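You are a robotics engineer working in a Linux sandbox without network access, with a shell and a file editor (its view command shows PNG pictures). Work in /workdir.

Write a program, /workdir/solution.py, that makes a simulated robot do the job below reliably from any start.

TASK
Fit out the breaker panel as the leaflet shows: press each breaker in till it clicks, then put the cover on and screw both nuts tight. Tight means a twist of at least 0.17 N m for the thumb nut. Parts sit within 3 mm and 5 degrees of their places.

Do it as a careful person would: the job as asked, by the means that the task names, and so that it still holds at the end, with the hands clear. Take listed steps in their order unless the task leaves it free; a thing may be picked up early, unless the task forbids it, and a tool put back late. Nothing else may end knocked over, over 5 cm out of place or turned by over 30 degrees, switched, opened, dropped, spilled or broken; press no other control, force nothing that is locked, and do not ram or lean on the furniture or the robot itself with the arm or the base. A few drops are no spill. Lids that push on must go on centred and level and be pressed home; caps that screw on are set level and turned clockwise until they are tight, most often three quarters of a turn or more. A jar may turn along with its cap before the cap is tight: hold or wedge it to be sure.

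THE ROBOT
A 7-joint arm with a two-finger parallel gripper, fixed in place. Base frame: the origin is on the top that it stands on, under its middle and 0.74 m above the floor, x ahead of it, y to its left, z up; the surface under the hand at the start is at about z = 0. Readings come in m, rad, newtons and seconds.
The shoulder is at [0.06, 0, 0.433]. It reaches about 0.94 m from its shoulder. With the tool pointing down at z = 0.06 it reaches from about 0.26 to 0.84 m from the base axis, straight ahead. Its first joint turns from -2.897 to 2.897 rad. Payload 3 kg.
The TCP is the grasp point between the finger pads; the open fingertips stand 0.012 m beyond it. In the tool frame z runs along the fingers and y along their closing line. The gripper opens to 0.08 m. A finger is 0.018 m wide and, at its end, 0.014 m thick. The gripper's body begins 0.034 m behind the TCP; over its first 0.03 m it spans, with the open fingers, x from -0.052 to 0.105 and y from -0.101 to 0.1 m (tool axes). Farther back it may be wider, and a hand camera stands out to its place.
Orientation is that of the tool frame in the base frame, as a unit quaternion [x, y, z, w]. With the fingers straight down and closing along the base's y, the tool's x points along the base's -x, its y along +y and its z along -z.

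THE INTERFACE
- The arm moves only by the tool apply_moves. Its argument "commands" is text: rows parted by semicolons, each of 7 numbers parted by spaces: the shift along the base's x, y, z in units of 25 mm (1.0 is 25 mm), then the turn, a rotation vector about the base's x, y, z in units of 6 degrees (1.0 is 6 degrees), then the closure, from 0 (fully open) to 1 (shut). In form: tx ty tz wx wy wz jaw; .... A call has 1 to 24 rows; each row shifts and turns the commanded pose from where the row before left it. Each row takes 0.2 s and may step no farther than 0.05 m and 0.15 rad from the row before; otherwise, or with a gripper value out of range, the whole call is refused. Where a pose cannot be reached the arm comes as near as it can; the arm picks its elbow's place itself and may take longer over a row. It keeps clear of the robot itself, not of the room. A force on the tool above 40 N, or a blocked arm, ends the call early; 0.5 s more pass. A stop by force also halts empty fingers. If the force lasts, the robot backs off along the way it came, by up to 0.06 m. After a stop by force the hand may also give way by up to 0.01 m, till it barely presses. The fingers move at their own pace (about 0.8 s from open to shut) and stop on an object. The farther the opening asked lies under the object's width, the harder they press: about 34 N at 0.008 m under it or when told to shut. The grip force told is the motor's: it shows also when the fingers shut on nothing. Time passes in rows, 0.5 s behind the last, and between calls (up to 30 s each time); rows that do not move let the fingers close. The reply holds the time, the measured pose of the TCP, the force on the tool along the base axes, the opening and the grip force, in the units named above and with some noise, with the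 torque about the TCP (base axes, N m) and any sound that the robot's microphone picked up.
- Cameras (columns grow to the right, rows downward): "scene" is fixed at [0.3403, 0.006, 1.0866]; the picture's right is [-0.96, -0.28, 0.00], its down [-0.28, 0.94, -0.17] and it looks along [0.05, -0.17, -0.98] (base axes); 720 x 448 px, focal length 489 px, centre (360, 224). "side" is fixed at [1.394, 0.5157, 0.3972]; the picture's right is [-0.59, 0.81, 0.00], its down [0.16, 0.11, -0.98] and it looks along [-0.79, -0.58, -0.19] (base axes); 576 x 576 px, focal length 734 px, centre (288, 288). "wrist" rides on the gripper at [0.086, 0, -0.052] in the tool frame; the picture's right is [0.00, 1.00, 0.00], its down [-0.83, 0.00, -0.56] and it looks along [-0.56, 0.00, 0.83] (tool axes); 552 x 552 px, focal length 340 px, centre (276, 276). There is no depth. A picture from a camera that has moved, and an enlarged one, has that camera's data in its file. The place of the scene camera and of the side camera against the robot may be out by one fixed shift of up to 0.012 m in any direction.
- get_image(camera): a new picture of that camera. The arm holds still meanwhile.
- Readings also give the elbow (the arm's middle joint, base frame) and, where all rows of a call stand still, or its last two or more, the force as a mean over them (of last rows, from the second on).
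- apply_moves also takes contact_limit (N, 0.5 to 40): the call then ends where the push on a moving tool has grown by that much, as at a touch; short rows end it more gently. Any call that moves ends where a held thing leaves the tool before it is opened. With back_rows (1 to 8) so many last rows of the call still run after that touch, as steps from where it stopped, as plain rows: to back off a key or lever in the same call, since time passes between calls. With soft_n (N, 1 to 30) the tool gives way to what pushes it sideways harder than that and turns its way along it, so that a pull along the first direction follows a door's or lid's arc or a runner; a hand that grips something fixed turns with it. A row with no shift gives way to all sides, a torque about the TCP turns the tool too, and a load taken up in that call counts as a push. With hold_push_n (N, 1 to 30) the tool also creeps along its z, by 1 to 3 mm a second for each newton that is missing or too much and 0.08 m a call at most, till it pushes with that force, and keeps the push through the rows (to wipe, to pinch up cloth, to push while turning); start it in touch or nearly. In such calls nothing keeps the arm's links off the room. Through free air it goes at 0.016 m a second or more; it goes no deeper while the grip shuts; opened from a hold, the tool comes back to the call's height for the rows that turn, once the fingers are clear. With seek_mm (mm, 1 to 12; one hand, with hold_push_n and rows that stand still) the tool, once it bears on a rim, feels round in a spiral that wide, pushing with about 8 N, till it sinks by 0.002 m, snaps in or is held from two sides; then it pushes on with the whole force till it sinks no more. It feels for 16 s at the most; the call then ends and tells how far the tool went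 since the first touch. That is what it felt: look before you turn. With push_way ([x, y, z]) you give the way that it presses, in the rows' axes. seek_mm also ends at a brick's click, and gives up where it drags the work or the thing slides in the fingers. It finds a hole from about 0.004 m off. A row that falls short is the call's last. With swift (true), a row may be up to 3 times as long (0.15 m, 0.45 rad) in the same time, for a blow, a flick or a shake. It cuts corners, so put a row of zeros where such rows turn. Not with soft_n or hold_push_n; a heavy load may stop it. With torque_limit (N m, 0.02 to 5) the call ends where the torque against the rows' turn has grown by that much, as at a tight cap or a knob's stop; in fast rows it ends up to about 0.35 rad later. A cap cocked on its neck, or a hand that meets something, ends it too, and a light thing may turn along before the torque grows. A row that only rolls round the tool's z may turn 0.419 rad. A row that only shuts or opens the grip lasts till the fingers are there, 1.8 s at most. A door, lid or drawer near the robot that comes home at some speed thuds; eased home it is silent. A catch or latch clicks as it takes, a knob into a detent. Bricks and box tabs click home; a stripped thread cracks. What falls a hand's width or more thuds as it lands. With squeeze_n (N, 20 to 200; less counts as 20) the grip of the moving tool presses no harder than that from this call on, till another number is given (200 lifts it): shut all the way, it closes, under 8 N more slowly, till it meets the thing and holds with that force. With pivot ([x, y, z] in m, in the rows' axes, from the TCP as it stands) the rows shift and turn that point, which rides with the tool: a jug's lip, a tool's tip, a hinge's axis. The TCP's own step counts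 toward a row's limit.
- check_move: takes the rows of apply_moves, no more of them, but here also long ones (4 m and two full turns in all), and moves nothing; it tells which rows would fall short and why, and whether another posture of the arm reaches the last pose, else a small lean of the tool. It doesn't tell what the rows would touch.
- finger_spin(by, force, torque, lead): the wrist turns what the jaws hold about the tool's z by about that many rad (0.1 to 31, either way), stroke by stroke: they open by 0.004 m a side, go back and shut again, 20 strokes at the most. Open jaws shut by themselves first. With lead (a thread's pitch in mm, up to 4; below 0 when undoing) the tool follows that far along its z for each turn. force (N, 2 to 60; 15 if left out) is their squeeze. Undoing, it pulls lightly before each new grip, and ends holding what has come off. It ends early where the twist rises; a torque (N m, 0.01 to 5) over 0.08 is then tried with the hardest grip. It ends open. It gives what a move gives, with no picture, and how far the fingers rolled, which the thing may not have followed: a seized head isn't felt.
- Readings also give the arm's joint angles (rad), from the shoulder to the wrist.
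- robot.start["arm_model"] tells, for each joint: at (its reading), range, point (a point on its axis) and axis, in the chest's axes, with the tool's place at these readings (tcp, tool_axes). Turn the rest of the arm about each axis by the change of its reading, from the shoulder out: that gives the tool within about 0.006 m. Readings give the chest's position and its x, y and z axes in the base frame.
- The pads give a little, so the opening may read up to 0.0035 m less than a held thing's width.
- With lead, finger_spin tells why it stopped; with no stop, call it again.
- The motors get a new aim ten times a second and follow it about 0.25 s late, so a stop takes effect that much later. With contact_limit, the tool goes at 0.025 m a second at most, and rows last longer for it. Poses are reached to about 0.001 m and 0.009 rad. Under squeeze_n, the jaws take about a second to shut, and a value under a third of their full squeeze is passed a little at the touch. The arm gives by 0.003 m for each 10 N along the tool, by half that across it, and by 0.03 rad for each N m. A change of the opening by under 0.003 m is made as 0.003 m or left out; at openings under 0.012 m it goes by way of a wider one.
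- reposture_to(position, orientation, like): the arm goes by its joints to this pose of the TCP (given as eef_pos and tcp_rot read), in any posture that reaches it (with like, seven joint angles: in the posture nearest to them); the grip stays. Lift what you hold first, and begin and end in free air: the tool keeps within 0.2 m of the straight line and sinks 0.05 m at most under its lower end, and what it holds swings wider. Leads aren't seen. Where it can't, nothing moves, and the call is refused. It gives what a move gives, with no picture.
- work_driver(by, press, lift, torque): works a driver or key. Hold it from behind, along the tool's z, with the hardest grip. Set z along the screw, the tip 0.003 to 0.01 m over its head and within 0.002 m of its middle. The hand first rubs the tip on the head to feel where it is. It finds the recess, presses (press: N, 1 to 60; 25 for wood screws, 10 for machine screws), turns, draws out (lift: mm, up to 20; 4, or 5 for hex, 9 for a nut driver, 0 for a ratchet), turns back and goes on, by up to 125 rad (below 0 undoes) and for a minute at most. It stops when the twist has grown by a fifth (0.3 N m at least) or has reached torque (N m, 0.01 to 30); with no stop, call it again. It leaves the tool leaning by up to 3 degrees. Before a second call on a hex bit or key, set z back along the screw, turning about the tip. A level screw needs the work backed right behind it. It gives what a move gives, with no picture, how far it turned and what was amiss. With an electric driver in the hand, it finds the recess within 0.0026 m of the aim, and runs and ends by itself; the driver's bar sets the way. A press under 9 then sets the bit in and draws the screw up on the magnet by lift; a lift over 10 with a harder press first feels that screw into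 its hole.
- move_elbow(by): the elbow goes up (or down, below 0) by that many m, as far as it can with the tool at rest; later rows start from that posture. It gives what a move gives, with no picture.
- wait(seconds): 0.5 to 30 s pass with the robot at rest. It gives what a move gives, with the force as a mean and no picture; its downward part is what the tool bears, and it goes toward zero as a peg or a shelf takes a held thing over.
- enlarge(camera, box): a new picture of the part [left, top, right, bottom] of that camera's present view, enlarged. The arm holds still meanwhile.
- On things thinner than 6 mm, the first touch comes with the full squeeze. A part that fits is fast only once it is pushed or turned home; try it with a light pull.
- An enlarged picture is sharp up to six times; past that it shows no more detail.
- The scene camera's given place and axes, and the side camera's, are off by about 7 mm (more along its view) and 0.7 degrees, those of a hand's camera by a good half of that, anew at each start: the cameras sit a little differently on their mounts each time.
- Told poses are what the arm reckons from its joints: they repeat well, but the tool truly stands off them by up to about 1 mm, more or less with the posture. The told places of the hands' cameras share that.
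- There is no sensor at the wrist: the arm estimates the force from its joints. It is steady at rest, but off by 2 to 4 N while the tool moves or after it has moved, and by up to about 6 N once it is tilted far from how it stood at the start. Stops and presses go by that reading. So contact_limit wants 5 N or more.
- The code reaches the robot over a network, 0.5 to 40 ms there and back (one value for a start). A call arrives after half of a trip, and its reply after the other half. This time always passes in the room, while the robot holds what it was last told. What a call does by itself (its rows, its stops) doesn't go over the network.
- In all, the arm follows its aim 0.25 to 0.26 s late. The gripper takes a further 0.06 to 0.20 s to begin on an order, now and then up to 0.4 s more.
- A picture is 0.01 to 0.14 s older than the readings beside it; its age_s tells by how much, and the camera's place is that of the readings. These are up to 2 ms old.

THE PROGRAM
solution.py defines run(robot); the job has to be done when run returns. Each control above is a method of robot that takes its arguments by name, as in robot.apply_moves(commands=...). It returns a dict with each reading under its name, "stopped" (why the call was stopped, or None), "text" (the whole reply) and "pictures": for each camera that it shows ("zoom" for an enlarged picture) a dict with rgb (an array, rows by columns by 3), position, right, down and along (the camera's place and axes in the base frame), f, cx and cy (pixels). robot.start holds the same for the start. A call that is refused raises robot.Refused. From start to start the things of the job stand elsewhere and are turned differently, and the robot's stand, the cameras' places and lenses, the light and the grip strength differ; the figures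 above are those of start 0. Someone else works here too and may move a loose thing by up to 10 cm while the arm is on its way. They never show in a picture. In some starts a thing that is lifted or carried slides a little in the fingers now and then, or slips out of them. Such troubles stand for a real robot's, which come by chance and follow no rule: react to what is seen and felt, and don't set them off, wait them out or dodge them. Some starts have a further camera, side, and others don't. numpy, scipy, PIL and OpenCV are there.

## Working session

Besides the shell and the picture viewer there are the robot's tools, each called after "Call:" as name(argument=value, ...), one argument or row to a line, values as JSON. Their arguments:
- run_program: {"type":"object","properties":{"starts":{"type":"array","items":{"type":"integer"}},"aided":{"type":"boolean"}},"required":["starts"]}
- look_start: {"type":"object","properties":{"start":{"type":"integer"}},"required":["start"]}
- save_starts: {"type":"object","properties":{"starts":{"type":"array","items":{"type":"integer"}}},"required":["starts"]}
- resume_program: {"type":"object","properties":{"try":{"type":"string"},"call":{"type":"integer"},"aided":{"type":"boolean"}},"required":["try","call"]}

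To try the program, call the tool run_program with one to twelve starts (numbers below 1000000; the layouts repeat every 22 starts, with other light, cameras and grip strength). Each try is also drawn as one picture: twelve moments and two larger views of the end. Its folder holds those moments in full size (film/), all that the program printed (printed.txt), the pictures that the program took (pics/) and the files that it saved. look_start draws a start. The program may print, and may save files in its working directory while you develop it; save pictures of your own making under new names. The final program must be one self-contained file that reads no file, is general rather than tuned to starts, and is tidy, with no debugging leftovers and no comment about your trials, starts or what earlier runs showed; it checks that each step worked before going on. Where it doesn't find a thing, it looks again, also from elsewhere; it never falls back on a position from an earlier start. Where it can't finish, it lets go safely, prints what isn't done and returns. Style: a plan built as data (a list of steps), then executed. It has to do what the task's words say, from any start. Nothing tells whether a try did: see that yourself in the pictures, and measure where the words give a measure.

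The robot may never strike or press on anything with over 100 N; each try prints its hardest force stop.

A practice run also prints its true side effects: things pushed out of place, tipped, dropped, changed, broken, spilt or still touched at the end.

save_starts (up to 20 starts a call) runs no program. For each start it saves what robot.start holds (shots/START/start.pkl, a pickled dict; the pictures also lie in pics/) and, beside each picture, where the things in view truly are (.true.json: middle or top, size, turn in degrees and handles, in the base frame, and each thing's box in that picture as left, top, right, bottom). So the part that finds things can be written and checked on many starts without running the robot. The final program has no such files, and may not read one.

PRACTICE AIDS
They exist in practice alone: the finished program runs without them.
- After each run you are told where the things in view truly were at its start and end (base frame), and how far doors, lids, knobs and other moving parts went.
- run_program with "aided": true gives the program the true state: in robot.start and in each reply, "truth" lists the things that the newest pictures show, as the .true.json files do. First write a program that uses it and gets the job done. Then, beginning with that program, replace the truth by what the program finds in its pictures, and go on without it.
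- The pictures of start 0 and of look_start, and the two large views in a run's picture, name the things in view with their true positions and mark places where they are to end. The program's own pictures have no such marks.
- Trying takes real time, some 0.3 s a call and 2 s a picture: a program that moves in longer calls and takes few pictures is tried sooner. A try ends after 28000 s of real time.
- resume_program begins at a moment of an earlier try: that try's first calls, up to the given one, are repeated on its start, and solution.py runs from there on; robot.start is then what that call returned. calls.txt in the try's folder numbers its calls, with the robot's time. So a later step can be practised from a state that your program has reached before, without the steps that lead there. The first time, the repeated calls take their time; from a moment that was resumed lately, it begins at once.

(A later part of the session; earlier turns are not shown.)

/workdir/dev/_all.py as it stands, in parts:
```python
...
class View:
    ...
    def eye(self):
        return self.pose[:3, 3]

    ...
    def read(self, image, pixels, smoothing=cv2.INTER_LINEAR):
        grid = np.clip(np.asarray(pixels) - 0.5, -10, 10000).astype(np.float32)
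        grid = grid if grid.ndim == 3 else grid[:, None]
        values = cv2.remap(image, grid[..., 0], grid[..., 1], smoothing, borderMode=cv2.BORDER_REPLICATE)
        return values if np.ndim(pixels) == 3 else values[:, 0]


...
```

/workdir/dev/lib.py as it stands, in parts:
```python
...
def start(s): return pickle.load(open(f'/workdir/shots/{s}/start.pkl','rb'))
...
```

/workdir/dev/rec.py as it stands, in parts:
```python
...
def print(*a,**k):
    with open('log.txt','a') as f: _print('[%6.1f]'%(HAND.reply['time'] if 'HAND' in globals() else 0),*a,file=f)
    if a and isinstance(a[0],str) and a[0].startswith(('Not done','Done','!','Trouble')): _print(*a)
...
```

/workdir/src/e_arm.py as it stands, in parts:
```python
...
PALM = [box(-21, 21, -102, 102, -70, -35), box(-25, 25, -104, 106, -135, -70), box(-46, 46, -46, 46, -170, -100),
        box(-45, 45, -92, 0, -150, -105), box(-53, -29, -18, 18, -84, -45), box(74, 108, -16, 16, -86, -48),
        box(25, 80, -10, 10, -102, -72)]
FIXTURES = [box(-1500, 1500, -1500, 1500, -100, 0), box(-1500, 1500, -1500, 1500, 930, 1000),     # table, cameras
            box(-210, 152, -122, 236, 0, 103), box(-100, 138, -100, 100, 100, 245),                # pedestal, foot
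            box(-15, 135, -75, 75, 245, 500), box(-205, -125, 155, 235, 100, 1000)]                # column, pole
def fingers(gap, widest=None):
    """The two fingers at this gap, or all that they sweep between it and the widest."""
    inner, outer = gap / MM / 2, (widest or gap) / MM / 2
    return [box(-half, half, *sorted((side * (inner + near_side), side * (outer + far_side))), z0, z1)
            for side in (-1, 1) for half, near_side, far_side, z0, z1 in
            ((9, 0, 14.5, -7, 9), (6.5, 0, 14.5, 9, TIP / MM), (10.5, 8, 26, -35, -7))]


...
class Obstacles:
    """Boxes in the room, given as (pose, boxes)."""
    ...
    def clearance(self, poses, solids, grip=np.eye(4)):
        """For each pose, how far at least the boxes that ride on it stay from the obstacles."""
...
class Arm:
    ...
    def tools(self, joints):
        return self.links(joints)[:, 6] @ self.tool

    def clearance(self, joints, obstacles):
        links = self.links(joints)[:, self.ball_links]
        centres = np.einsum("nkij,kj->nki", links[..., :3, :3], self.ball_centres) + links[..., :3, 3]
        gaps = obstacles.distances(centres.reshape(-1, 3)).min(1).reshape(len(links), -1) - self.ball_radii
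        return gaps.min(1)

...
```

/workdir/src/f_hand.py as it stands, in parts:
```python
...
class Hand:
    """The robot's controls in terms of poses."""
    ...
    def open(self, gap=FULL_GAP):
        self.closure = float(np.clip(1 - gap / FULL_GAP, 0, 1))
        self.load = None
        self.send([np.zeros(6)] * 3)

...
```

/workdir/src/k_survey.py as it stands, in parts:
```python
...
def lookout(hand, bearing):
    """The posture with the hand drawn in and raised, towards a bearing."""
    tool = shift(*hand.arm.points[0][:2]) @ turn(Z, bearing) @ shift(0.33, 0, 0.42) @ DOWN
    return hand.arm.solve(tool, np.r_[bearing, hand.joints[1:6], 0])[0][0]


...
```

Call:
run_program(
  starts=[44,45,46,47,48,49,50,51,52,53,54,55],
)

```text
start 44: the program ran to its end; ended at 1221 s after 586 calls; force stops 1, the hardest at 40 N; side effects: none; picture: runs/044_start44/film.png
truly, at the start (base frame, m): panel cover middle [0.116, -0.302, 0.03], turned 111.0 degrees; red double breaker middle [0.435, -0.098, 0.025], turned 114.0 degrees; green breaker middle [0.465, -0.404, 0.037], turned -79.0 degrees; blue breaker middle [0.68, -0.471, 0.012], turned 77.0 degrees; green breaker middle [0.687, -0.188, 0.012], turned 42.0 degrees; yellow double breaker middle [0.567, -0.052, 0.025], turned 170.0 degrees; blue breaker middle [0.32, -0.094, 0.012], turned -50.0 degrees; thumb nut middle [0.583, -0.321, 0.007], turned 131.0 degrees; thumb nut middle [0.593, -0.146, 0.007], turned 66.0 degrees; panel leaflet middle [0.382, -0.565, 0.133], turned 179.0 degrees; cover rest middle [0.116, -0.302, 0.009], turned -159.0 degrees
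truly, at the end (base frame, m): panel cover middle [0.35, -0.295, 0.079], turned 180.0 degrees; red double breaker middle [0.426, -0.295, 0.051], turned 180.0 degrees; green breaker middle [0.388, -0.295, 0.051], turned 180.0 degrees; blue breaker middle [0.261, -0.295, 0.051], turned -180.0 degrees; green breaker middle [0.337, -0.295, 0.051], turned 180.0 degrees; yellow double breaker middle [0.299, -0.295, 0.051], turned -180.0 degrees; blue breaker middle [0.363, -0.295, 0.051], turned 180.0 degrees; thumb nut middle [0.43, -0.234, 0.076], turned 121.0 degrees; thumb nut middle [0.3, -0.356, 0.076], turned 13.0 degrees; panel leaflet middle [0.382, -0.565, 0.133], turned 179.0 degrees; cover rest middle [0.116, -0.302, 0.009], turned -159.0 degrees; blue knob middle [-0.065, -0.365, 0.019], turned 0.0 degrees; blue cartridge middle [-0.065, -0.275, 0.027], turned -110.0 degrees; bonnet nut middle [-0.065, -0.19, 0.006], turned 0.0 degrees
Trouble with the blue breaker in slot 4: the blue part does not come up.
Trouble with the blue breaker in slot 4: the blue part has fallen.
Done: the panel is fitted out.

start 45: the program ran to its end; ended at 1202 s after 617 calls; force stops 0; side effects: none; picture: runs/044_start45/film.png
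truly, at the start (base frame, m): panel cover middle [0.379, 0.111, 0.03], turned 117.0 degrees; red double breaker middle [0.811, 0.402, 0.025], turned 83.0 degrees; green breaker middle [0.74, 0.162, 0.012], turned -41.0 degrees; blue breaker middle [0.455, 0.379, 0.012], turned 126.0 degrees; green breaker middle [0.531, 0.291, 0.037], turned -67.0 degrees; yellow double breaker middle [0.736, 0.327, 0.025], turned -126.0 degrees; blue breaker middle [0.644, 0.524, 0.012], turned 65.0 degrees; thumb nut middle [0.67, 0.302, 0.007], turned -161.0 degrees; thumb nut middle [0.629, 0.388, 0.007], turned -148.0 degrees; cover rest middle [0.379, 0.111, 0.009], turned -153.0 degrees
truly, at the end (base frame, m): panel cover middle [0.598, 0.179, 0.079], turned -135.0 degrees; red double breaker middle [0.651, 0.234, 0.051], turned -135.0 degrees; green breaker middle [0.589, 0.171, 0.051], turned -135.0 degrees; blue breaker middle [0.607, 0.189, 0.051], turned -135.0 degrees; green breaker middle [0.624, 0.207, 0.051], turned -135.0 degrees; yellow double breaker middle [0.562, 0.144, 0.051], turned -135.0 degrees; blue breaker middle [0.535, 0.117, 0.051], turned -135.0 degrees; thumb nut middle [0.605, 0.102, 0.076], turned 134.0 degrees; thumb nut middle [0.611, 0.28, 0.076], turned -173.0 degrees; panel leaflet middle [0.791, -0.013, 0.133], turned -135.0 degrees; cover rest middle [0.379, 0.111, 0.009], turned -153.0 degrees; blue knob middle [0.354, -0.163, 0.019], turned 45.0 degrees; blue cartridge middle [0.29, -0.099, 0.027], turned -65.0 degrees; bonnet nut middle [0.23, -0.039, 0.006], turned 45.0 degrees
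Done: the panel is fitted out.

start 46: the program ran to its end; ended at 1202 s after 587 calls; force stops 0; side effects: none; picture: runs/044_start46/film.png
truly, at the start (base frame, m): panel cover middle [0.037, -0.271, 0.03], turned 94.0 degrees; red double breaker middle [0.614, -0.152, 0.025], turned 23.0 degrees; green breaker middle [0.534, -0.036, 0.012], turned 59.0 degrees; blue breaker middle [0.645, -0.053, 0.012], turned -165.0 degrees; green breaker middle [0.617, -0.392, 0.012], turned -137.0 degrees; yellow double breaker middle [0.508, -0.333, 0.025], turned -121.0 degrees; blue breaker middle [0.361, 0.029, 0.012], turned -62.0 degrees; thumb nut middle [0.551, -0.227, 0.007], turned 175.0 degrees; thumb nut middle [0.453, -0.196, 0.007], turned 45.0 degrees
truly, at the end (base frame, m): panel cover middle [0.3, -0.245, 0.079], turned -180.0 degrees; red double breaker middle [0.376, -0.245, 0.051], turned 180.0 degrees; green breaker middle [0.338, -0.245, 0.051], turned 180.0 degrees; blue breaker middle [0.211, -0.245, 0.051], turned 180.0 degrees; green breaker middle [0.287, -0.245, 0.051], turned -180.0 degrees; yellow double breaker middle [0.249, -0.245, 0.051], turned 180.0 degrees; blue breaker middle [0.313, -0.245, 0.051], turned 180.0 degrees; thumb nut middle [0.38, -0.184, 0.076], turned -165.0 degrees; thumb nut middle [0.25, -0.306, 0.076], turned 26.0 degrees; panel leaflet middle [0.32, -0.514, 0.133], turned 180.0 degrees; cover rest middle [0.037, -0.271, 0.009], turned -176.0 degrees; blue knob middle [-0.115, -0.315, 0.019], turned 0.0 degrees; blue cartridge middle [-0.115, -0.225, 0.027], turned -110.0 degrees
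Done: the panel is fitted out.

start 47: the program ran to its end; ended at 1102 s after 526 calls; force stops 0; side effects: none; picture: runs/044_start47/film.png
truly, at the start (base frame, m): panel cover middle [0.049, -0.298, 0.03], turned 113.0 degrees; red double breaker middle [0.617, -0.34, 0.025], turned -9.0 degrees; green breaker middle [0.392, -0.018, 0.012], turned 20.0 degrees; blue breaker middle [0.616, -0.19, 0.012], turned -173.0 degrees; green breaker middle [0.442, -0.131, 0.012], turned 87.0 degrees; yellow double breaker middle [0.239, -0.096, 0.025], turned -64.0 degrees; blue breaker middle [0.491, -0.283, 0.012], turned 43.0 degrees; thumb nut middle [0.564, -0.045, 0.007], turned 28.0 degrees; thumb nut middle [0.507, -0.381, 0.007], turned -104.0 degrees; panel leaflet middle [0.311, -0.557, 0.133], turned 179.0 degrees; cover rest middle [0.049, -0.298, 0.009], turned -157.0 degrees
truly, at the end (base frame, m): panel cover middle [0.3, -0.295, 0.079], turned -180.0 degrees; red double breaker middle [0.376, -0.295, 0.051], turned 180.0 degrees; green breaker middle [0.287, -0.295, 0.051], turned 180.0 degrees; blue breaker middle [0.211, -0.295, 0.051], turned 180.0 degrees; green breaker middle [0.338, -0.295, 0.051], turned 180.0 degrees; yellow double breaker middle [0.249, -0.295, 0.051], turned 180.0 degrees; blue breaker middle [0.313, -0.295, 0.051], turned 180.0 degrees; thumb nut middle [0.25, -0.356, 0.076], turned -84.0 degrees; thumb nut middle [0.38, -0.234, 0.076], turned -87.0 degrees; panel leaflet middle [0.311, -0.557, 0.133], turned 179.0 degrees; cover rest middle [0.049, -0.298, 0.009], turned -157.0 degrees; blue knob middle [-0.115, -0.365, 0.019], turned 0.0 degrees; blue cartridge middle [-0.115, -0.275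, 0.027], turned -110.0 degrees; bonnet nut middle [-0.115, -0.19, 0.006], turned 0.0 degrees
Done: the panel is fitted out.

start 48: the program ran to its end; ended at 2028 s after 1091 calls; force stops 0; side effects: none; picture: runs/044_start48/film.png
truly, at the start (base frame, m): panel cover middle [0.258, 0.062, 0.03], turned 143.0 degrees; red double breaker middle [0.69, 0.363, 0.025], turned -23.0 degrees; green breaker middle [0.757, 0.254, 0.012], turned -114.0 degrees; blue breaker middle [0.437, 0.403, 0.012], turned -126.0 degrees; green breaker middle [0.598, 0.511, 0.012], turned 66.0 degrees; yellow double breaker middle [0.555, 0.377, 0.025], turned -109.0 degrees; blue breaker middle [0.847, 0.301, 0.012], turned 67.0 degrees; thumb nut middle [0.526, 0.578, 0.007], turned -24.0 degrees; thumb nut middle [0.404, 0.294, 0.007], turned 153.0 degrees; panel leaflet middle [0.608, -0.043, 0.133], turned -146.0 degrees; cover rest middle [0.258, 0.062, 0.009], turned -127.0 degrees
truly, at the end (base frame, m): panel cover middle [0.527, 0.181, 0.079], turned -135.0 degrees; red double breaker middle [0.581, 0.234, 0.051], turned -135.0 degrees; green breaker middle [0.554, 0.207, 0.051], turned -135.0 degrees; blue breaker middle [0.536, 0.189, 0.051], turned -135.0 degrees; green breaker middle [0.518, 0.171, 0.051], turned -135.0 degrees; yellow double breaker middle [0.491, 0.144, 0.051], turned -135.0 degrees; blue breaker middle [0.464, 0.117, 0.051], turned -135.0 degrees; thumb nut middle [0.535, 0.102, 0.076], turned -53.0 degrees; thumb nut middle [0.54, 0.28, 0.076], turned 30.0 degrees; panel leaflet middle [0.608, -0.043, 0.133], turned -146.0 degrees; cover rest middle [0.258, 0.062, 0.009], turned -127.0 degrees; blue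 knob middle [0.283, -0.163, 0.019], turned 45.0 degrees; blue cartridge middle [0.219, -0.099, 0.027], turned -65.0 degrees; bonnet nut middle [0.159, -0.039, 0.006], turned 45.0 degrees
Trouble with the green breaker in slot 3: the green part has fallen.
Trouble with the green breaker in slot 3: the green part has fallen.
Trouble with the green breaker in slot 3: the green part has fallen.
Trouble with the green breaker in slot 3: the green part has fallen.
Trouble with the green breaker in slot 3: the green part has fallen.
Trouble with the blue breaker in slot 4: the blue part has fallen.
Trouble with the green breaker in slot 5: the green part has fallen.
Trouble with the blue breaker in slot 8: the blue part has fallen.
Trouble with the blue breaker in slot 8: the blue part has fallen.
Trouble with the front nut: the nut part has fallen.
Trouble with the front nut: the nut part has fallen.
Trouble with the front nut: the nut part has fallen.
Trouble with the front nut: the nut part has fallen.
Done: the panel is fitted out.

start 49: the program ran to its end; ended at 1150 s after 569 calls; force stops 0; side effects: none; picture: runs/044_start49/film.png
truly, at the start (base frame, m): panel cover middle [0.313, 0.008, 0.03], turned 139.0 degrees; red double breaker middle [0.712, 0.347, 0.025], turned -64.0 degrees; green breaker middle [0.422, 0.161, 0.037], turned -34.0 degrees; blue breaker middle [0.831, 0.276, 0.012], turned 136.0 degrees; green breaker middle [0.496, 0.487, 0.012], turned 66.0 degrees; yellow double breaker middle [0.593, 0.287, 0.025], turned 21.0 degrees; blue breaker middle [0.635, 0.433, 0.012], turned 165.0 degrees; thumb nut middle [0.487, 0.312, 0.007], turned -88.0 degrees; thumb nut middle [0.668, 0.108, 0.007], turned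 69.0 degrees; cover rest middle [0.313, 0.008, 0.009], turned -131.0 degrees
truly, at the end (base frame, m): panel cover middle [0.527, 0.11, 0.079], turned -135.0 degrees; red double breaker middle [0.581, 0.163, 0.051], turned -135.0 degrees; green breaker middle [0.554, 0.136, 0.051], turned -135.0 degrees; blue breaker middle [0.464, 0.047, 0.051], turned -135.0 degrees; green breaker middle [0.518, 0.101, 0.051], turned -135.0 degrees; yellow double breaker middle [0.491, 0.074, 0.051], turned -135.0 degrees; blue breaker middle [0.536, 0.118, 0.051], turned -135.0 degrees; thumb nut middle [0.54, 0.209, 0.076], turned -116.0 degrees; thumb nut middle [0.535, 0.031, 0.076], turned 12.0 degrees; panel leaflet middle [0.736, -0.041, 0.133], turned -140.0 degrees; cover rest middle [0.313, 0.008, 0.009], turned -131.0 degrees; blue knob middle [0.283, -0.233, 0.019], turned 45.0 degrees; blue cartridge middle [0.219, -0.17, 0.027], turned -65.0 degrees; bonnet nut middle [0.159, -0.11, 0.006], turned 45.0 degrees
Done: the panel is fitted out.

start 50: the program ran to its end; ended at 1252 s after 616 calls; force stops 0; side effects: none; picture: runs/044_start50/film.png
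truly, at the start (base frame, m): panel cover middle [0.321, 0.024, 0.03], turned 112.0 degrees; red double breaker middle [0.73, 0.313, 0.025], turned 61.0 degrees; green breaker middle [0.852, 0.23, 0.012], turned -74.0 degrees; blue breaker middle [0.66, 0.208, 0.037], turned 169.0 degrees; green breaker middle [0.64, 0.385, 0.012], turned 178.0 degrees; yellow double breaker middle [0.721, 0.16, 0.025], turned 135.0 degrees; blue breaker middle [0.446, 0.362, 0.012], turned -117.0 degrees; thumb nut middle [0.393, 0.275, 0.007], turned 19.0 degrees; thumb nut middle [0.409, 0.2, 0.007], turned 7.0 degrees
truly, at the end (base frame, m): panel cover middle [0.528, 0.109, 0.079], turned -135.0 degrees; red double breaker middle [0.581, 0.163, 0.051], turned -135.0 degrees; green breaker middle [0.518, 0.101, 0.051], turned -135.0 degrees; blue breaker middle [0.536, 0.118, 0.051], turned -135.0 degrees; green breaker middle [0.554, 0.136, 0.051], turned -135.0 degrees; yellow double breaker middle [0.491, 0.074, 0.051], turned -135.0 degrees; blue breaker middle [0.464, 0.047, 0.051], turned -135.0 degrees; thumb nut middle [0.535, 0.031, 0.076], turned -40.0 degrees; thumb nut middle [0.54, 0.209, 0.076], turned 17.0 degrees; panel leaflet middle [0.731, -0.066, 0.133], turned -135.0 degrees; cover rest middle [0.321, 0.024, 0.009], turned -159.0 degrees; blue knob middle [0.283, -0.233, 0.019], turned 45.0 degrees; blue cartridge middle [0.219, -0.17, 0.027], turned -65.0 degrees; bonnet nut middle [0.159, -0.11, 0.006], turned 45.0 degrees
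Trouble with the green breaker in slot 5: the green part has fallen.
Trouble with the yellow breaker in slots 6 and 7: the yellow part has fallen.
Done: the panel is fitted out.

start 51: the program ran to its end; ended at 1100 s after 523 calls; force stops 0; side effects: none; picture: runs/044_start51/film.png
truly, at the start (base frame, m): panel cover middle [0.194, -0.267, 0.03], turned 96.0 degrees; red double breaker middle [0.644, -0.015, 0.025], turned 3.0 degrees; green breaker middle [0.396, -0.046, 0.012], turned 117.0 degrees; blue breaker middle [0.697, -0.145, 0.012], turned 68.0 degrees; green breaker middle [0.502, -0.021, 0.012], turned 108.0 degrees; yellow double breaker middle [0.623, -0.344, 0.025], turned 22.0 degrees; blue breaker middle [0.731, -0.355, 0.012], turned -174.0 degrees; thumb nut middle [0.583, -0.174, 0.007], turned 80.0 degrees; thumb nut middle [0.595, -0.238, 0.007], turned 141.0 degrees; cover rest middle [0.195, -0.267, 0.009], turned -174.0 degrees
truly, at the end (base frame, m): panel cover middle [0.399, -0.245, 0.079], turned 180.0 degrees; red double breaker middle [0.476, -0.245, 0.051], turned 180.0 degrees; green breaker middle [0.438, -0.245, 0.051], turned 180.0 degrees; blue breaker middle [0.413, -0.245, 0.051], turned 180.0 degrees; green breaker middle [0.387, -0.245, 0.051], turned 180.0 degrees; yellow double breaker middle [0.349, -0.245, 0.051], turned 180.0 degrees; blue breaker middle [0.311, -0.245, 0.051], turned 179.0 degrees; thumb nut middle [0.48, -0.184, 0.076], turned 75.0 degrees; thumb nut middle [0.35, -0.306, 0.076], turned 107.0 degrees; panel leaflet middle [0.391, -0.514, 0.133], turned -179.0 degrees; cover rest middle [0.195, -0.267, 0.009], turned -174.0 degrees; blue knob middle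 [-0.015, -0.315, 0.019], turned 0.0 degrees; blue cartridge middle [-0.015, -0.225, 0.027], turned -110.0 degrees; bonnet nut middle [-0.015, -0.14, 0.006], turned 0.0 degrees
Done: the panel is fitted out.

start 52: the program ran to its end; ended at 1213 s after 609 calls; force stops 0; side effects: none; picture: runs/044_start52/film.png
truly, at the start (base frame, m): panel cover middle [0.285, -0.013, 0.03], turned 135.0 degrees; red double breaker middle [0.749, 0.341, 0.037], turned -134.0 degrees; green breaker middle [0.706, 0.141, 0.012], turned -97.0 degrees; blue breaker middle [0.616, 0.283, 0.012], turned -150.0 degrees; green breaker middle [0.631, 0.453, 0.012], turned 176.0 degrees; yellow double breaker middle [0.506, 0.384, 0.025], turned 141.0 degrees; blue breaker middle [0.825, 0.264, 0.012], turned -24.0 degrees; thumb nut middle [0.544, -0.037, 0.007], turned -30.0 degrees; thumb nut middle [0.718, 0.268, 0.007], turned 36.0 degrees; panel leaflet middle [0.777, -0.029, 0.133], turned -134.0 degrees
truly, at the end (base frame, m): panel cover middle [0.527, 0.109, 0.079], turned -135.0 degrees; red double breaker middle [0.581, 0.163, 0.051], turned -135.0 degrees; green breaker middle [0.518, 0.101, 0.051], turned -135.0 degrees; blue breaker middle [0.536, 0.118, 0.051], turned -135.0 degrees; green breaker middle [0.554, 0.136, 0.051], turned -135.0 degrees; yellow double breaker middle [0.491, 0.074, 0.051], turned -135.0 degrees; blue breaker middle [0.464, 0.047, 0.051], turned -135.0 degrees; thumb nut middle [0.535, 0.031, 0.076], turned -91.0 degrees; thumb nut middle [0.54, 0.209, 0.076], turned 39.0 degrees; panel leaflet middle [0.777, -0.029, 0.133], turned -134.0 degrees; cover rest middle [0.285, -0.013, 0.009], turned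 -135.0 degrees; blue knob middle [0.283, -0.233, 0.019], turned 45.0 degrees; blue cartridge middle [0.219, -0.17, 0.027], turned -65.0 degrees; bonnet nut middle [0.159, -0.11, 0.006], turned 45.0 degrees
Done: the panel is fitted out.

start 53: the program ran to its end; ended at 72 s after 19 calls; force stops 0; side effects: none; picture: runs/044_start53/film.png
truly, at the start (base frame, m): panel cover middle [0.238, 0.244, 0.03], turned 175.0 degrees; red double breaker middle [0.442, 0.666, 0.025], turned 135.0 degrees; green breaker middle [0.401, 0.51, 0.037], turned 156.0 degrees; blue breaker middle [0.151, 0.422, 0.012], turned -38.0 degrees; green breaker middle [0.149, 0.761, 0.012], turned 102.0 degrees; yellow double breaker middle [0.087, 0.536, 0.025], turned -42.0 degrees; blue breaker middle [0.245, 0.643, 0.012], turned 67.0 degrees; thumb nut middle [0.332, 0.654, 0.007], turned 48.0 degrees; thumb nut middle [0.065, 0.381, 0.007], turned 109.0 degrees
truly, at the end (base frame, m): panel cover middle [0.238, 0.244, 0.03], turned 175.0 degrees; red double breaker middle [0.442, 0.666, 0.025], turned 135.0 degrees; green breaker middle [0.401, 0.51, 0.037], turned 156.0 degrees; blue breaker middle [0.151, 0.422, 0.012], turned -38.0 degrees; green breaker middle [0.149, 0.761, 0.012], turned 102.0 degrees; yellow double breaker middle [0.087, 0.536, 0.025], turned -42.0 degrees; blue breaker middle [0.245, 0.643, 0.012], turned 67.0 degrees; thumb nut middle [0.332, 0.654, 0.007], turned 48.0 degrees; thumb nut middle [0.065, 0.381, 0.007], turned 109.0 degrees
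Trouble with finding the panel and the parts: no clear way for the arm.
Trouble with finding the panel and the parts: no clear way for the arm.
Trouble with finding the panel and the parts: no clear way for the arm.
Trouble with finding the panel and the parts: no clear way for the arm.
Trouble with finding the panel and the parts: no clear way for the arm.
Trouble with finding the panel and the parts: no clear way for the arm.
Trouble with finding the panel and the parts: no clear way for the arm.
Trouble with finding the panel and the parts: no clear way for the arm.
Trouble with finding the panel and the parts: no clear way for the arm.
Trouble with finding the panel and the parts: no clear way for the arm.
Trouble with finding the panel and the parts: no clear way for the arm.
Trouble with finding the panel and the parts: the arm declines its way: it found no way there; nothing moved.
Trouble with finding the panel and the parts: no clear way for the arm.
Trouble with finding the panel and the parts: no clear way for the arm.
Not done: finding the panel and the parts, the red breaker in slots 1 and 2, the green breaker in slot 3, the blue breaker in slot 4, the green breaker in slot 5, the yellow breaker in slots 6 and 7, the blue breaker in slot 8, the cover, the front nut, the back nut.

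start 54: the program ran to its end; ended at 1366 s after 671 calls; force stops 0; side effects: none; picture: runs/044_start54/film.png
truly, at the start (base frame, m): panel cover middle [0.299, -0.055, 0.03], turned 132.0 degrees; red double breaker middle [0.69, 0.399, 0.025], turned 161.0 degrees; green breaker middle [0.484, 0.401, 0.012], turned -175.0 degrees; blue breaker middle [0.777, 0.271, 0.012], turned -166.0 degrees; green breaker middle [0.6, 0.457, 0.012], turned 147.0 degrees; yellow double breaker middle [0.343, 0.154, 0.025], turned 98.0 degrees; blue breaker middle [0.705, 0.194, 0.012], turned -108.0 degrees; thumb nut middle [0.54, 0.329, 0.007], turned 119.0 degrees; thumb nut middle [0.507, -0.073, 0.007], turned -104.0 degrees; panel leaflet middle [0.719, -0.052, 0.133], turned -134.0 degrees
truly, at the end (base frame, m): panel cover middle [0.527, 0.11, 0.079], turned -135.0 degrees; red double breaker middle [0.581, 0.163, 0.051], turned -135.0 degrees; green breaker middle [0.554, 0.136, 0.051], turned -135.0 degrees; blue breaker middle [0.536, 0.118, 0.051], turned -135.0 degrees; green breaker middle [0.518, 0.101, 0.051], turned -135.0 degrees; yellow double breaker middle [0.491, 0.074, 0.051], turned -135.0 degrees; blue breaker middle [0.464, 0.047, 0.051], turned -135.0 degrees; thumb nut middle [0.54, 0.209, 0.076], turned 88.0 degrees; thumb nut middle [0.535, 0.031, 0.076], turned -114.0 degrees; panel leaflet middle [0.719, -0.052, 0.133], turned -134.0 degrees; cover rest middle [0.299, -0.054, 0.009], turned -138.0 degrees; blue knob middle [0.283, -0.233, 0.019], turned 45.0 degrees; blue cartridge middle [0.219, -0.17, 0.027], turned -65.0 degrees; bonnet nut middle [0.159, -0.11, 0.006], turned 45.0 degrees
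Trouble with the red breaker in slots 1 and 2: the red part has fallen.
Trouble with the red breaker in slots 1 and 2: the red part has fallen.
Trouble with the blue breaker in slot 4: the blue part has fallen.
Trouble with the blue breaker in slot 4: the blue part has fallen.
Trouble with the green breaker in slot 5: the green part is not between the fingers.
Done: the panel is fitted out.

start 55: the program ran to its end; ended at 1278 s after 645 calls; force stops 0; side effects: none; picture: runs/044_start55/film.png
truly, at the start (base frame, m): panel cover middle [0.26, -0.024, 0.03], turned -175.0 degrees; red double breaker middle [0.146, 0.436, 0.025], turned -87.0 degrees; green breaker middle [0.378, 0.508, 0.012], turned -135.0 degrees; blue breaker middle [0.042, 0.528, 0.012], turned 9.0 degrees; green breaker middle [0.199, 0.596, 0.012], turned 13.0 degrees; yellow double breaker middle [0.119, 0.308, 0.025], turned 31.0 degrees; blue breaker middle [0.261, 0.479, 0.012], turned 11.0 degrees; thumb nut middle [0.394, 0.409, 0.007], turned 180.0 degrees; thumb nut middle [0.409, 0.117, 0.007], turned 76.0 degrees; panel leaflet middle [0.557, 0.24, 0.133], turned -92.0 degrees
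truly, at the end (base frame, m): panel cover middle [0.295, 0.25, 0.079], turned -90.0 degrees; red double breaker middle [0.295, 0.326, 0.051], turned -90.0 degrees; green breaker middle [0.295, 0.237, 0.051], turned -90.0 degrees; blue breaker middle [0.295, 0.263, 0.051], turned -90.0 degrees; green breaker middle [0.295, 0.288, 0.051], turned -90.0 degrees; yellow double breaker middle [0.295, 0.199, 0.051], turned -90.0 degrees; blue breaker middle [0.295, 0.161, 0.051], turned -90.0 degrees; thumb nut middle [0.234, 0.33, 0.076], turned 137.0 degrees; thumb nut middle [0.356, 0.2, 0.076], turned -63.0 degrees; panel leaflet middle [0.557, 0.24, 0.133], turned -92.0 degrees; cover rest middle [0.26, -0.025, 0.009], turned -85.0 degrees; blue knob middle [0.365, -0.165, 0.019], turned 90.0 degrees; blue cartridge middle [0.275, -0.165, 0.027], turned -20.0 degrees
Done: the panel is fitted out.
```

```bash
cd /workdir; head -12 runs/044_start53/log.txt | cut -c1-260; cat runs/044_start53/calls.txt; ls runs/044_start53 runs/044_start53/pics; echo; grep -n -B14 -A8 "does not come up" runs/044_start44/log.txt | cut -c1-240
```

```text
[   0.0] Trouble with finding the panel and the parts: no clear way for the arm.
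[   6.1] Trouble with finding the panel and the parts: no clear way for the arm.
[  11.8] Trouble with finding the panel and the parts: no clear way for the arm.
[  16.8] Trouble with finding the panel and the parts: no clear way for the arm.
[  21.8] Trouble with finding the panel and the parts: no clear way for the arm.
[  27.2] Trouble with finding the panel and the parts: no clear way for the arm.
[  32.1] Trouble with finding the panel and the parts: no clear way for the arm.
[  37.0] Trouble with finding the panel and the parts: no clear way for the arm.
[  41.9] Trouble with finding the panel and the parts: no clear way for the arm.
[  47.3] Trouble with finding the panel and the parts: no clear way for the arm.
[  52.0] Trouble with finding the panel and the parts: no clear way for the arm.
[  56.5] Refused 2 [ 0.941 -0.904  1.066  2.719  0.852  1.152  1.342] [ 0.9278 -0.8304  1.0097  2.7111  0.8637  1.1864  1.2683]
1 6.1 s apply_moves
2 11.8 s apply_moves
3 16.8 s apply_moves
4 21.8 s apply_moves
5 27.2 s apply_moves
6 32.1 s apply_moves
7 37.0 s apply_moves
8 41.9 s apply_moves
9 47.3 s apply_moves
10 52.0 s apply_moves
11 56.5 s apply_moves
12 60.6 s apply_moves
13 65.5 s apply_moves
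14 71.5 s apply_moves
runs/044_start53:
calls.txt
film
film.png
log.txt
pics
printed.txt
solution.py

runs/044_start53/pics:
000_scene.json
000_scene.png
000_side.json
000_side.png
000_wrist.json
000_wrist.png

39-[ 194.6] after green v 34 0.765 259 [-0.17 -0.28 -0.08  0.04  0.01 -0.39] exact 0.769 [-0.08 -0.24 -0.02  0.06 -0.02 -0.25]
40-[ 194.6] grips for seat [np.float64(0.0), np.float64(0.59)] 2
41-[ 194.6] pick blue w 0.065 lean 15.067 cost 0.997 play 0.014 roll 0.0 at [ 0.3199 -0.095   0.0116] 
42-[ 203.5]   hover v 35 True 0.854 [ 0.74 -0.51 -0.35  0.28  0.02 -0.01]
43-[ 210.3]   shut 0.064 48.5 [-1.  -0.4  1.1] [ 0.72  0.46 -0.96 -0.37 -0.31 -0.11]
44-[ 212.5]   in hand v 36 0.867 395 [-0.56  0.21  0.9   0.26  0.46  0.17] gap 0.064 [ 0.1  0.9 -2.4]
45-[ 215.4]   in hand v 37 0.833 395 [-0.02  0.03  0.05  0.04 -0.01 -0.03] gap 0.064 [-1.9  0.  -0.7]
46-[ 220.2]    [apply_moves t=222.0] stopped in row 6: the force on the tool changed by as much as was asked; the commanded pose now lies on the row's line, as far along as the tool got STOPPED [-1.4, 2.5, 3.3]
47-[ 223.1]   put [ 0.7203 -0.2451 -0.6767] [-1.8  1.8  2.3]
48-[ 227.4]   stands v 38 True 0.866 [-0.45  0.18  0.15  0.16 -0.02 -0.02]
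49-[ 227.4] pick blue w 0.044 lean 30.018 cost 1.424 play 0.014 roll 0.0 at [ 0.3954 -0.0703  0.0125] 
50-[ 236.6]   hover v 39 True 0.722 [-0.18 -0.53 -0.11 -0.07  0.01  0.02]
51-[ 243.1]   shut 0.043 49.0 [ 0.4 -0.7  2.9] [-0.62 -0.02 -0.83 -0.04  0.05 -0.06]
52-[ 243.1]    [apply_moves t=244.4] stopped in row 4: the force on the tool passed its limit at 40 N (the readings are from after the stop); the commanded pose is now the measured one STOPPED [-0.6, 0.2, 1.1]
53:[ 246.8] Trouble with the blue breaker in slot 4: the blue part does not come up.
54-[ 267.4]    groups 3 [(3, array([ 0.411, -0.084,  0.021]))]
55-[ 267.4]     tumbled 0.962 [0.81, 0.81, 0.81, 0.81, 0.81, 0.81, 0.8, 0.8]
56-[ 267.4]    made out blue 0.807 True [ 0.3945 -0.0702  0.0121] 90.001
57-[ 267.4] grips for seat [np.float64(0.0), np.float64(0.59)] 2
58-[ 267.4] pick blue w 0.044 lean 20.001 cost 1.73 play 0.014 roll 0.0 at [ 0.3945 -0.0702  0.0121] 
59-[ 286.8]   hover v 44 True 1.0 [0. 0. 0. 0. 0. 0.]
60-[ 293.4]   shut 0.044 48.6 [-0.3 -1.7  1.9] [ 0.94  0.18  0.78 -0.4  -0.25 -0.13]
61-[ 293.4]    [apply_moves t=295.7] stopped in row 8: the held thing left the tool; the commanded pose is now the measured one STOPPED [1.2, -0.1, 0.3]
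```

View /workdir/runs/044_start53/film.png

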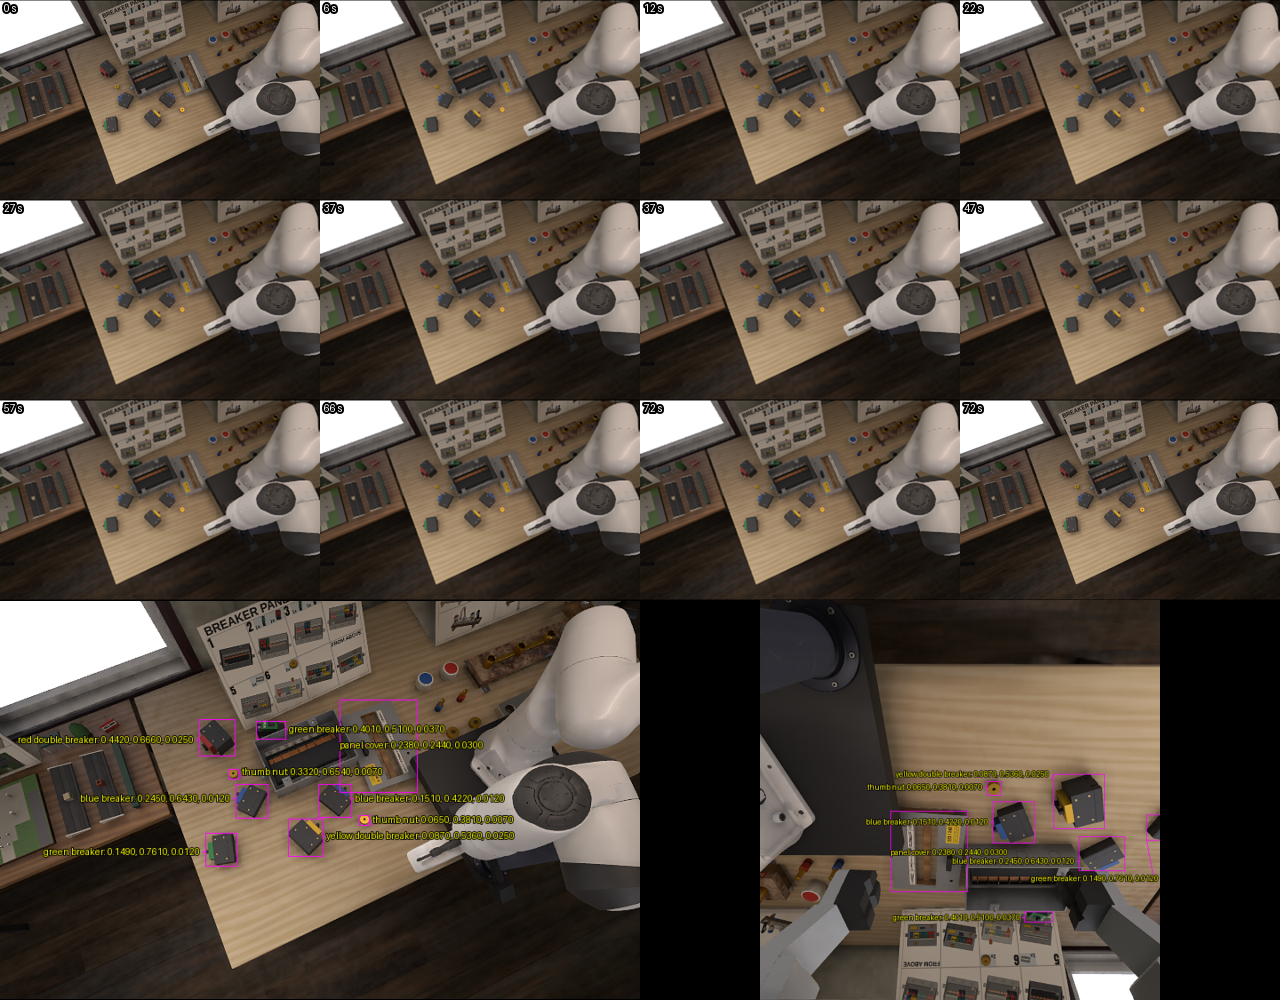

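Call:
save_starts(
  starts=[53],
)

```text
shots/53: start.pkl, pics/000_scene.true.json, pics/000_wrist.true.json, pics/000_side.true.json
```

```bash
cd /workdir && cat > dev/t_53.py <<'EOF'
exec(open('dev/lib.py').read())
class R: pass
for s in (9,53):
    r=R(); r.start=start(s); h=Hand(r)
    print(s,h.joints,h.pose[:3,3],h.pose[:3,2], 'elbow',r.start['elbow'])
    fx=Obstacles([(np.eye(4),FIXTURES)]); g=lookout(h,h.joints[0])
    print('goal',g,h.arm.tools(g)[0][:3,3])
    for k,f in enumerate(FIXTURES):
        o=Obstacles([(np.eye(4),[f])]); print(k,'arm',h.arm.clearance(np.array([h.joints,g]),o),'hand',o.clearance(h.arm.tools(np.array([h.joints,g])),PALM+fingers(.08)))
    print(np.round(h.clearance(np.linspace(h.joints,g,12),fx),3))
    print(h.arm.low,h.arm.high)
print([ (s,np.round(start(s)['joint angles'],2).tolist()) for s in range(22)])
EOF
python3 dev/t_53.py
```

```text
9 [ 0.908 -0.316  0.035  2.594  0.014  0.864  0.932] [0.303 0.334 0.365] [ 0.    -0.002 -1.   ] elbow [0.046, -0.014, 0.7589]
goal [ 0.904 -0.689  0.003  2.735  0.002  1.096 -0.002] [0.263 0.26  0.42 ]
0 arm [0.49  0.545] hand [0.04 0.04]
1 arm [0.059 0.073] hand [0.04 0.04]
2 arm [0.418 0.455] hand [0.04 0.04]
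3 arm [0.323 0.339] hand [0.04 0.04]
4 arm [0.158 0.127] hand [0.04 0.04]
5 arm [0.121 0.14 ] hand [0.04 0.04]
[0.04 0.04 0.04 0.04 0.04 0.04 0.04 0.04 0.04 0.04 0.04 0.04]
[-2.762 -1.628 -2.762  0.62  -2.762 -0.476 -3.548] [2.762 1.628 2.762 2.937 2.762 3.024 1.977]
53 [ 0.941 -0.904  1.066  2.719  0.852  1.152  1.342] [-0.088  0.324  0.345] [ 0.002 -0.002 -1.   ] elbow [-0.13, -0.1382, 0.6599]
goal [ 0.817 -0.693  0.117  2.734  0.084  1.099 -0.072] [0.254 0.267 0.42 ]
0 arm [0.47  0.545] hand [0.04 0.04]
1 arm [0.166 0.074] hand [0.04 0.04]
2 arm [0.376 0.453] hand [0.04 0.04]
3 arm [0.277 0.339] hand [0.04 0.04]
4 arm [0.133 0.128] hand [0.04 0.04]
5 arm [-0.058  0.125] hand [-0.003  0.04 ]
[-0.058 -0.058 -0.058 -0.053 -0.05  -0.026 -0.     0.025  0.04   0.04   0.04   0.04 ]
[-2.762 -1.628 -2.762  0.62  -2.762 -0.476 -3.548] [2.762 1.628 2.762 2.937 2.762 3.024 1.977]
[(0, [-1.43, -0.12, -0.0, 2.63, 0.0, 0.63, -1.43]), (1, [0.67, -0.06, 0.03, 2.6, 0.0, 0.6, 0.7]), (2, [-0.92, -0.43, -0.01, 2.67, -0.0, 0.91, -0.92]), (3, [0.16, 0.06, 0.0, 2.46, 0.0, 0.61, 0.16]), (4, [0.29, -0.15, 0.04, 2.61, 0.01, 0.68, 0.33]), (5, [0.53, -0.24, 0.03, 2.55, 0.01, 0.83, 0.56]), (6, [0.32, -0.17, 0.03, 2.65, 0.01, 0.66, 0.34]), (7, [0.06, -0.09, 0.06, 2.64, 0.01, 0.59, 0.11]), (8, [0.49, -0.03, 0.02, 2.52, 0.0, 0.65, 0.5]), (9, [0.91, -0.32, 0.04, 2.59, 0.01, 0.86, 0.93]), (10, [1.21, -0.27, 0.02, 2.69, 0.01, 0.72, 1.22]), (11, [0.98, -0.03, 0.02, 2.3, 0.0, 0.87, 1.0]), (12, [0.52, -0.06, 0.02, 2.51, 0.0, 0.69, 0.54]), (13, [0.19, -0.11, -0.23, 2.52, -0.04, 0.72, -0.01]), (14, [-1.13, 0.01, -0.0, 2.5, 0.0, 0.63, -1.14]), (15, [-1.23, -0.06, -0.02, 2.44, -0.0, 0.76, -1.26]), (16, [-0.82, -0.11, -0.03, 2.56, -0.0, 0.69, -0.85]), (17, [0.78, -0.07, 0.04, 2.41, 0.0, 0.81, 0.82]), (18, [-0.06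, -0.29, -0.14, 2.64, -0.06, 0.79, -0.16]), (19, [0.6, 0.05, 0.0, 2.34, 0.0, 0.75, 0.6]), (20, [-0.85, -0.07, -0.01, 2.42, -0.0, 0.79, -0.86]), (21, [0.44, 0.02, 0.0, 2.34, 0.0, 0.78, 0.44])]
```

View /workdir/runs/044_start53/pics/000_side.png

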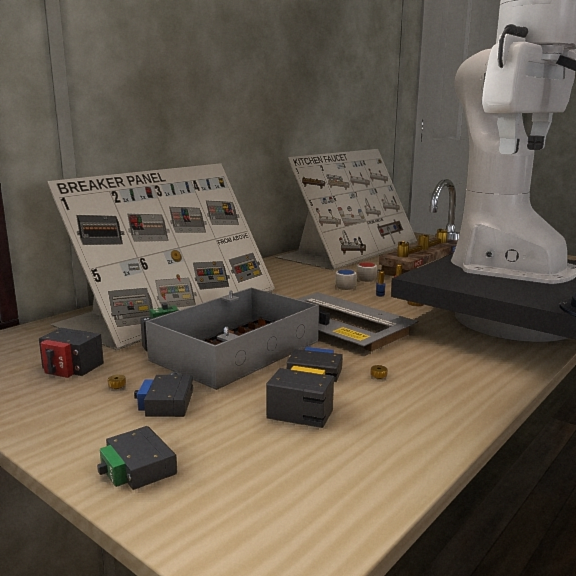

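View /workdir/runs/044_start53/pics/000_wrist.png

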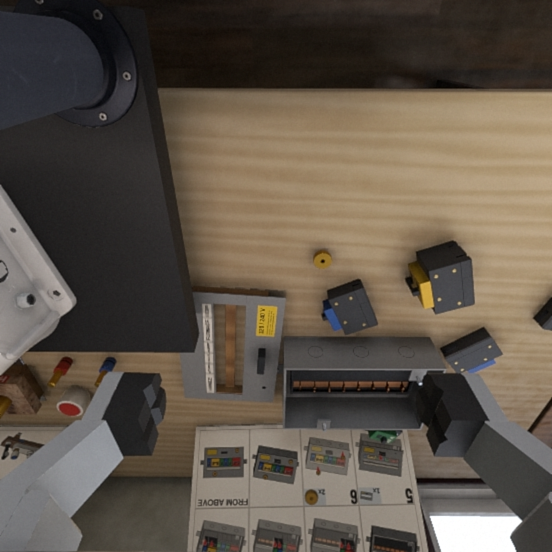

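Call:
save_starts(
  starts=[1000,1001,1002,1003,1004,1005,1006,1007,1008,1009,1010,1011,1012,1013,1014,1015,1016,1017,1018,1019],
)

```text
shots/1000: start.pkl, pics/000_scene.true.json, pics/000_wrist.true.json, pics/000_side.true.json
shots/1001: start.pkl, pics/000_scene.true.json, pics/000_wrist.true.json, pics/000_side.true.json
shots/1002: start.pkl, pics/000_scene.true.json, pics/000_wrist.true.json, pics/000_side.true.json
shots/1003: start.pkl, pics/000_scene.true.json, pics/000_wrist.true.json, pics/000_side.true.json
shots/1004: start.pkl, pics/000_scene.true.json, pics/000_wrist.true.json, pics/000_side.true.json
shots/1005: start.pkl, pics/000_scene.true.json, pics/000_wrist.true.json, pics/000_side.true.json
shots/1006: start.pkl, pics/000_scene.true.json, pics/000_wrist.true.json, pics/000_side.true.json
shots/1007: start.pkl, pics/000_scene.true.json, pics/000_wrist.true.json, pics/000_side.true.json
shots/1008: start.pkl, pics/000_scene.true.json, pics/000_wrist.true.json, pics/000_side.true.json
shots/1009: start.pkl, pics/000_scene.true.json, pics/000_wrist.true.json, pics/000_side.true.json
shots/1010: start.pkl, pics/000_scene.true.json, pics/000_wrist.true.json, pics/000_side.true.json
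shots/1011: start.pkl, pics/000_scene.true.json, pics/000_wrist.true.json, pics/000_side.true.json
shots/1012: start.pkl, pics/000_scene.true.json, pics/000_wrist.true.json, pics/000_side.true.json
shots/1013: start.pkl, pics/000_scene.true.json, pics/000_wrist.true.json, pics/000_side.true.json
shots/1014: start.pkl, pics/000_scene.true.json, pics/000_wrist.true.json, pics/000_side.true.json
shots/1015: start.pkl, pics/000_scene.true.json, pics/000_wrist.true.json, pics/000_side.true.json
shots/1016: start.pkl, pics/000_scene.true.json, pics/000_wrist.true.json, pics/000_side.true.json
shots/1017: start.pkl, pics/000_scene.true.json, pics/000_wrist.true.json, pics/000_side.true.json
shots/1018: start.pkl, pics/000_scene.true.json, pics/000_wrist.true.json, pics/000_side.true.json
shots/1019: start.pkl, pics/000_scene.true.json, pics/000_wrist.true.json, pics/000_side.true.json
```

Call:
save_starts(
  starts=[1020,1021,1022,1023,1024,1025,1026,1027,1028,1029,1030,1031,1032,1033,1034,1035,1036,1037,1038,1039],
)

```text
shots/1020: start.pkl, pics/000_scene.true.json, pics/000_wrist.true.json, pics/000_side.true.json
shots/1021: start.pkl, pics/000_scene.true.json, pics/000_wrist.true.json, pics/000_side.true.json
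shots/1022: start.pkl, pics/000_scene.true.json, pics/000_wrist.true.json, pics/000_side.true.json
shots/1023: start.pkl, pics/000_scene.true.json, pics/000_wrist.true.json, pics/000_side.true.json
shots/1024: start.pkl, pics/000_scene.true.json, pics/000_wrist.true.json, pics/000_side.true.json
shots/1025: start.pkl, pics/000_scene.true.json, pics/000_wrist.true.json, pics/000_side.true.json
shots/1026: start.pkl, pics/000_scene.true.json, pics/000_wrist.true.json, pics/000_side.true.json
shots/1027: start.pkl, pics/000_scene.true.json, pics/000_wrist.true.json, pics/000_side.true.json
shots/1028: start.pkl, pics/000_scene.true.json, pics/000_wrist.true.json, pics/000_side.true.json
shots/1029: start.pkl, pics/000_scene.true.json, pics/000_wrist.true.json, pics/000_side.true.json
shots/1030: start.pkl, pics/000_scene.true.json, pics/000_wrist.true.json, pics/000_side.true.json
shots/1031: start.pkl, pics/000_scene.true.json, pics/000_wrist.true.json, pics/000_side.true.json
shots/1032: start.pkl, pics/000_scene.true.json, pics/000_wrist.true.json, pics/000_side.true.json
shots/1033: start.pkl, pics/000_scene.true.json, pics/000_wrist.true.json, pics/000_side.true.json
shots/1034: start.pkl, pics/000_scene.true.json, pics/000_wrist.true.json, pics/000_side.true.json
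shots/1035: start.pkl, pics/000_scene.true.json, pics/000_wrist.true.json, pics/000_side.true.json
shots/1036: start.pkl, pics/000_scene.true.json, pics/000_wrist.true.json, pics/000_side.true.json
shots/1037: start.pkl, pics/000_scene.true.json, pics/000_wrist.true.json, pics/000_side.true.json
shots/1038: start.pkl, pics/000_scene.true.json, pics/000_wrist.true.json, pics/000_side.true.json
shots/1039: start.pkl, pics/000_scene.true.json, pics/000_wrist.true.json, pics/000_side.true.json
```

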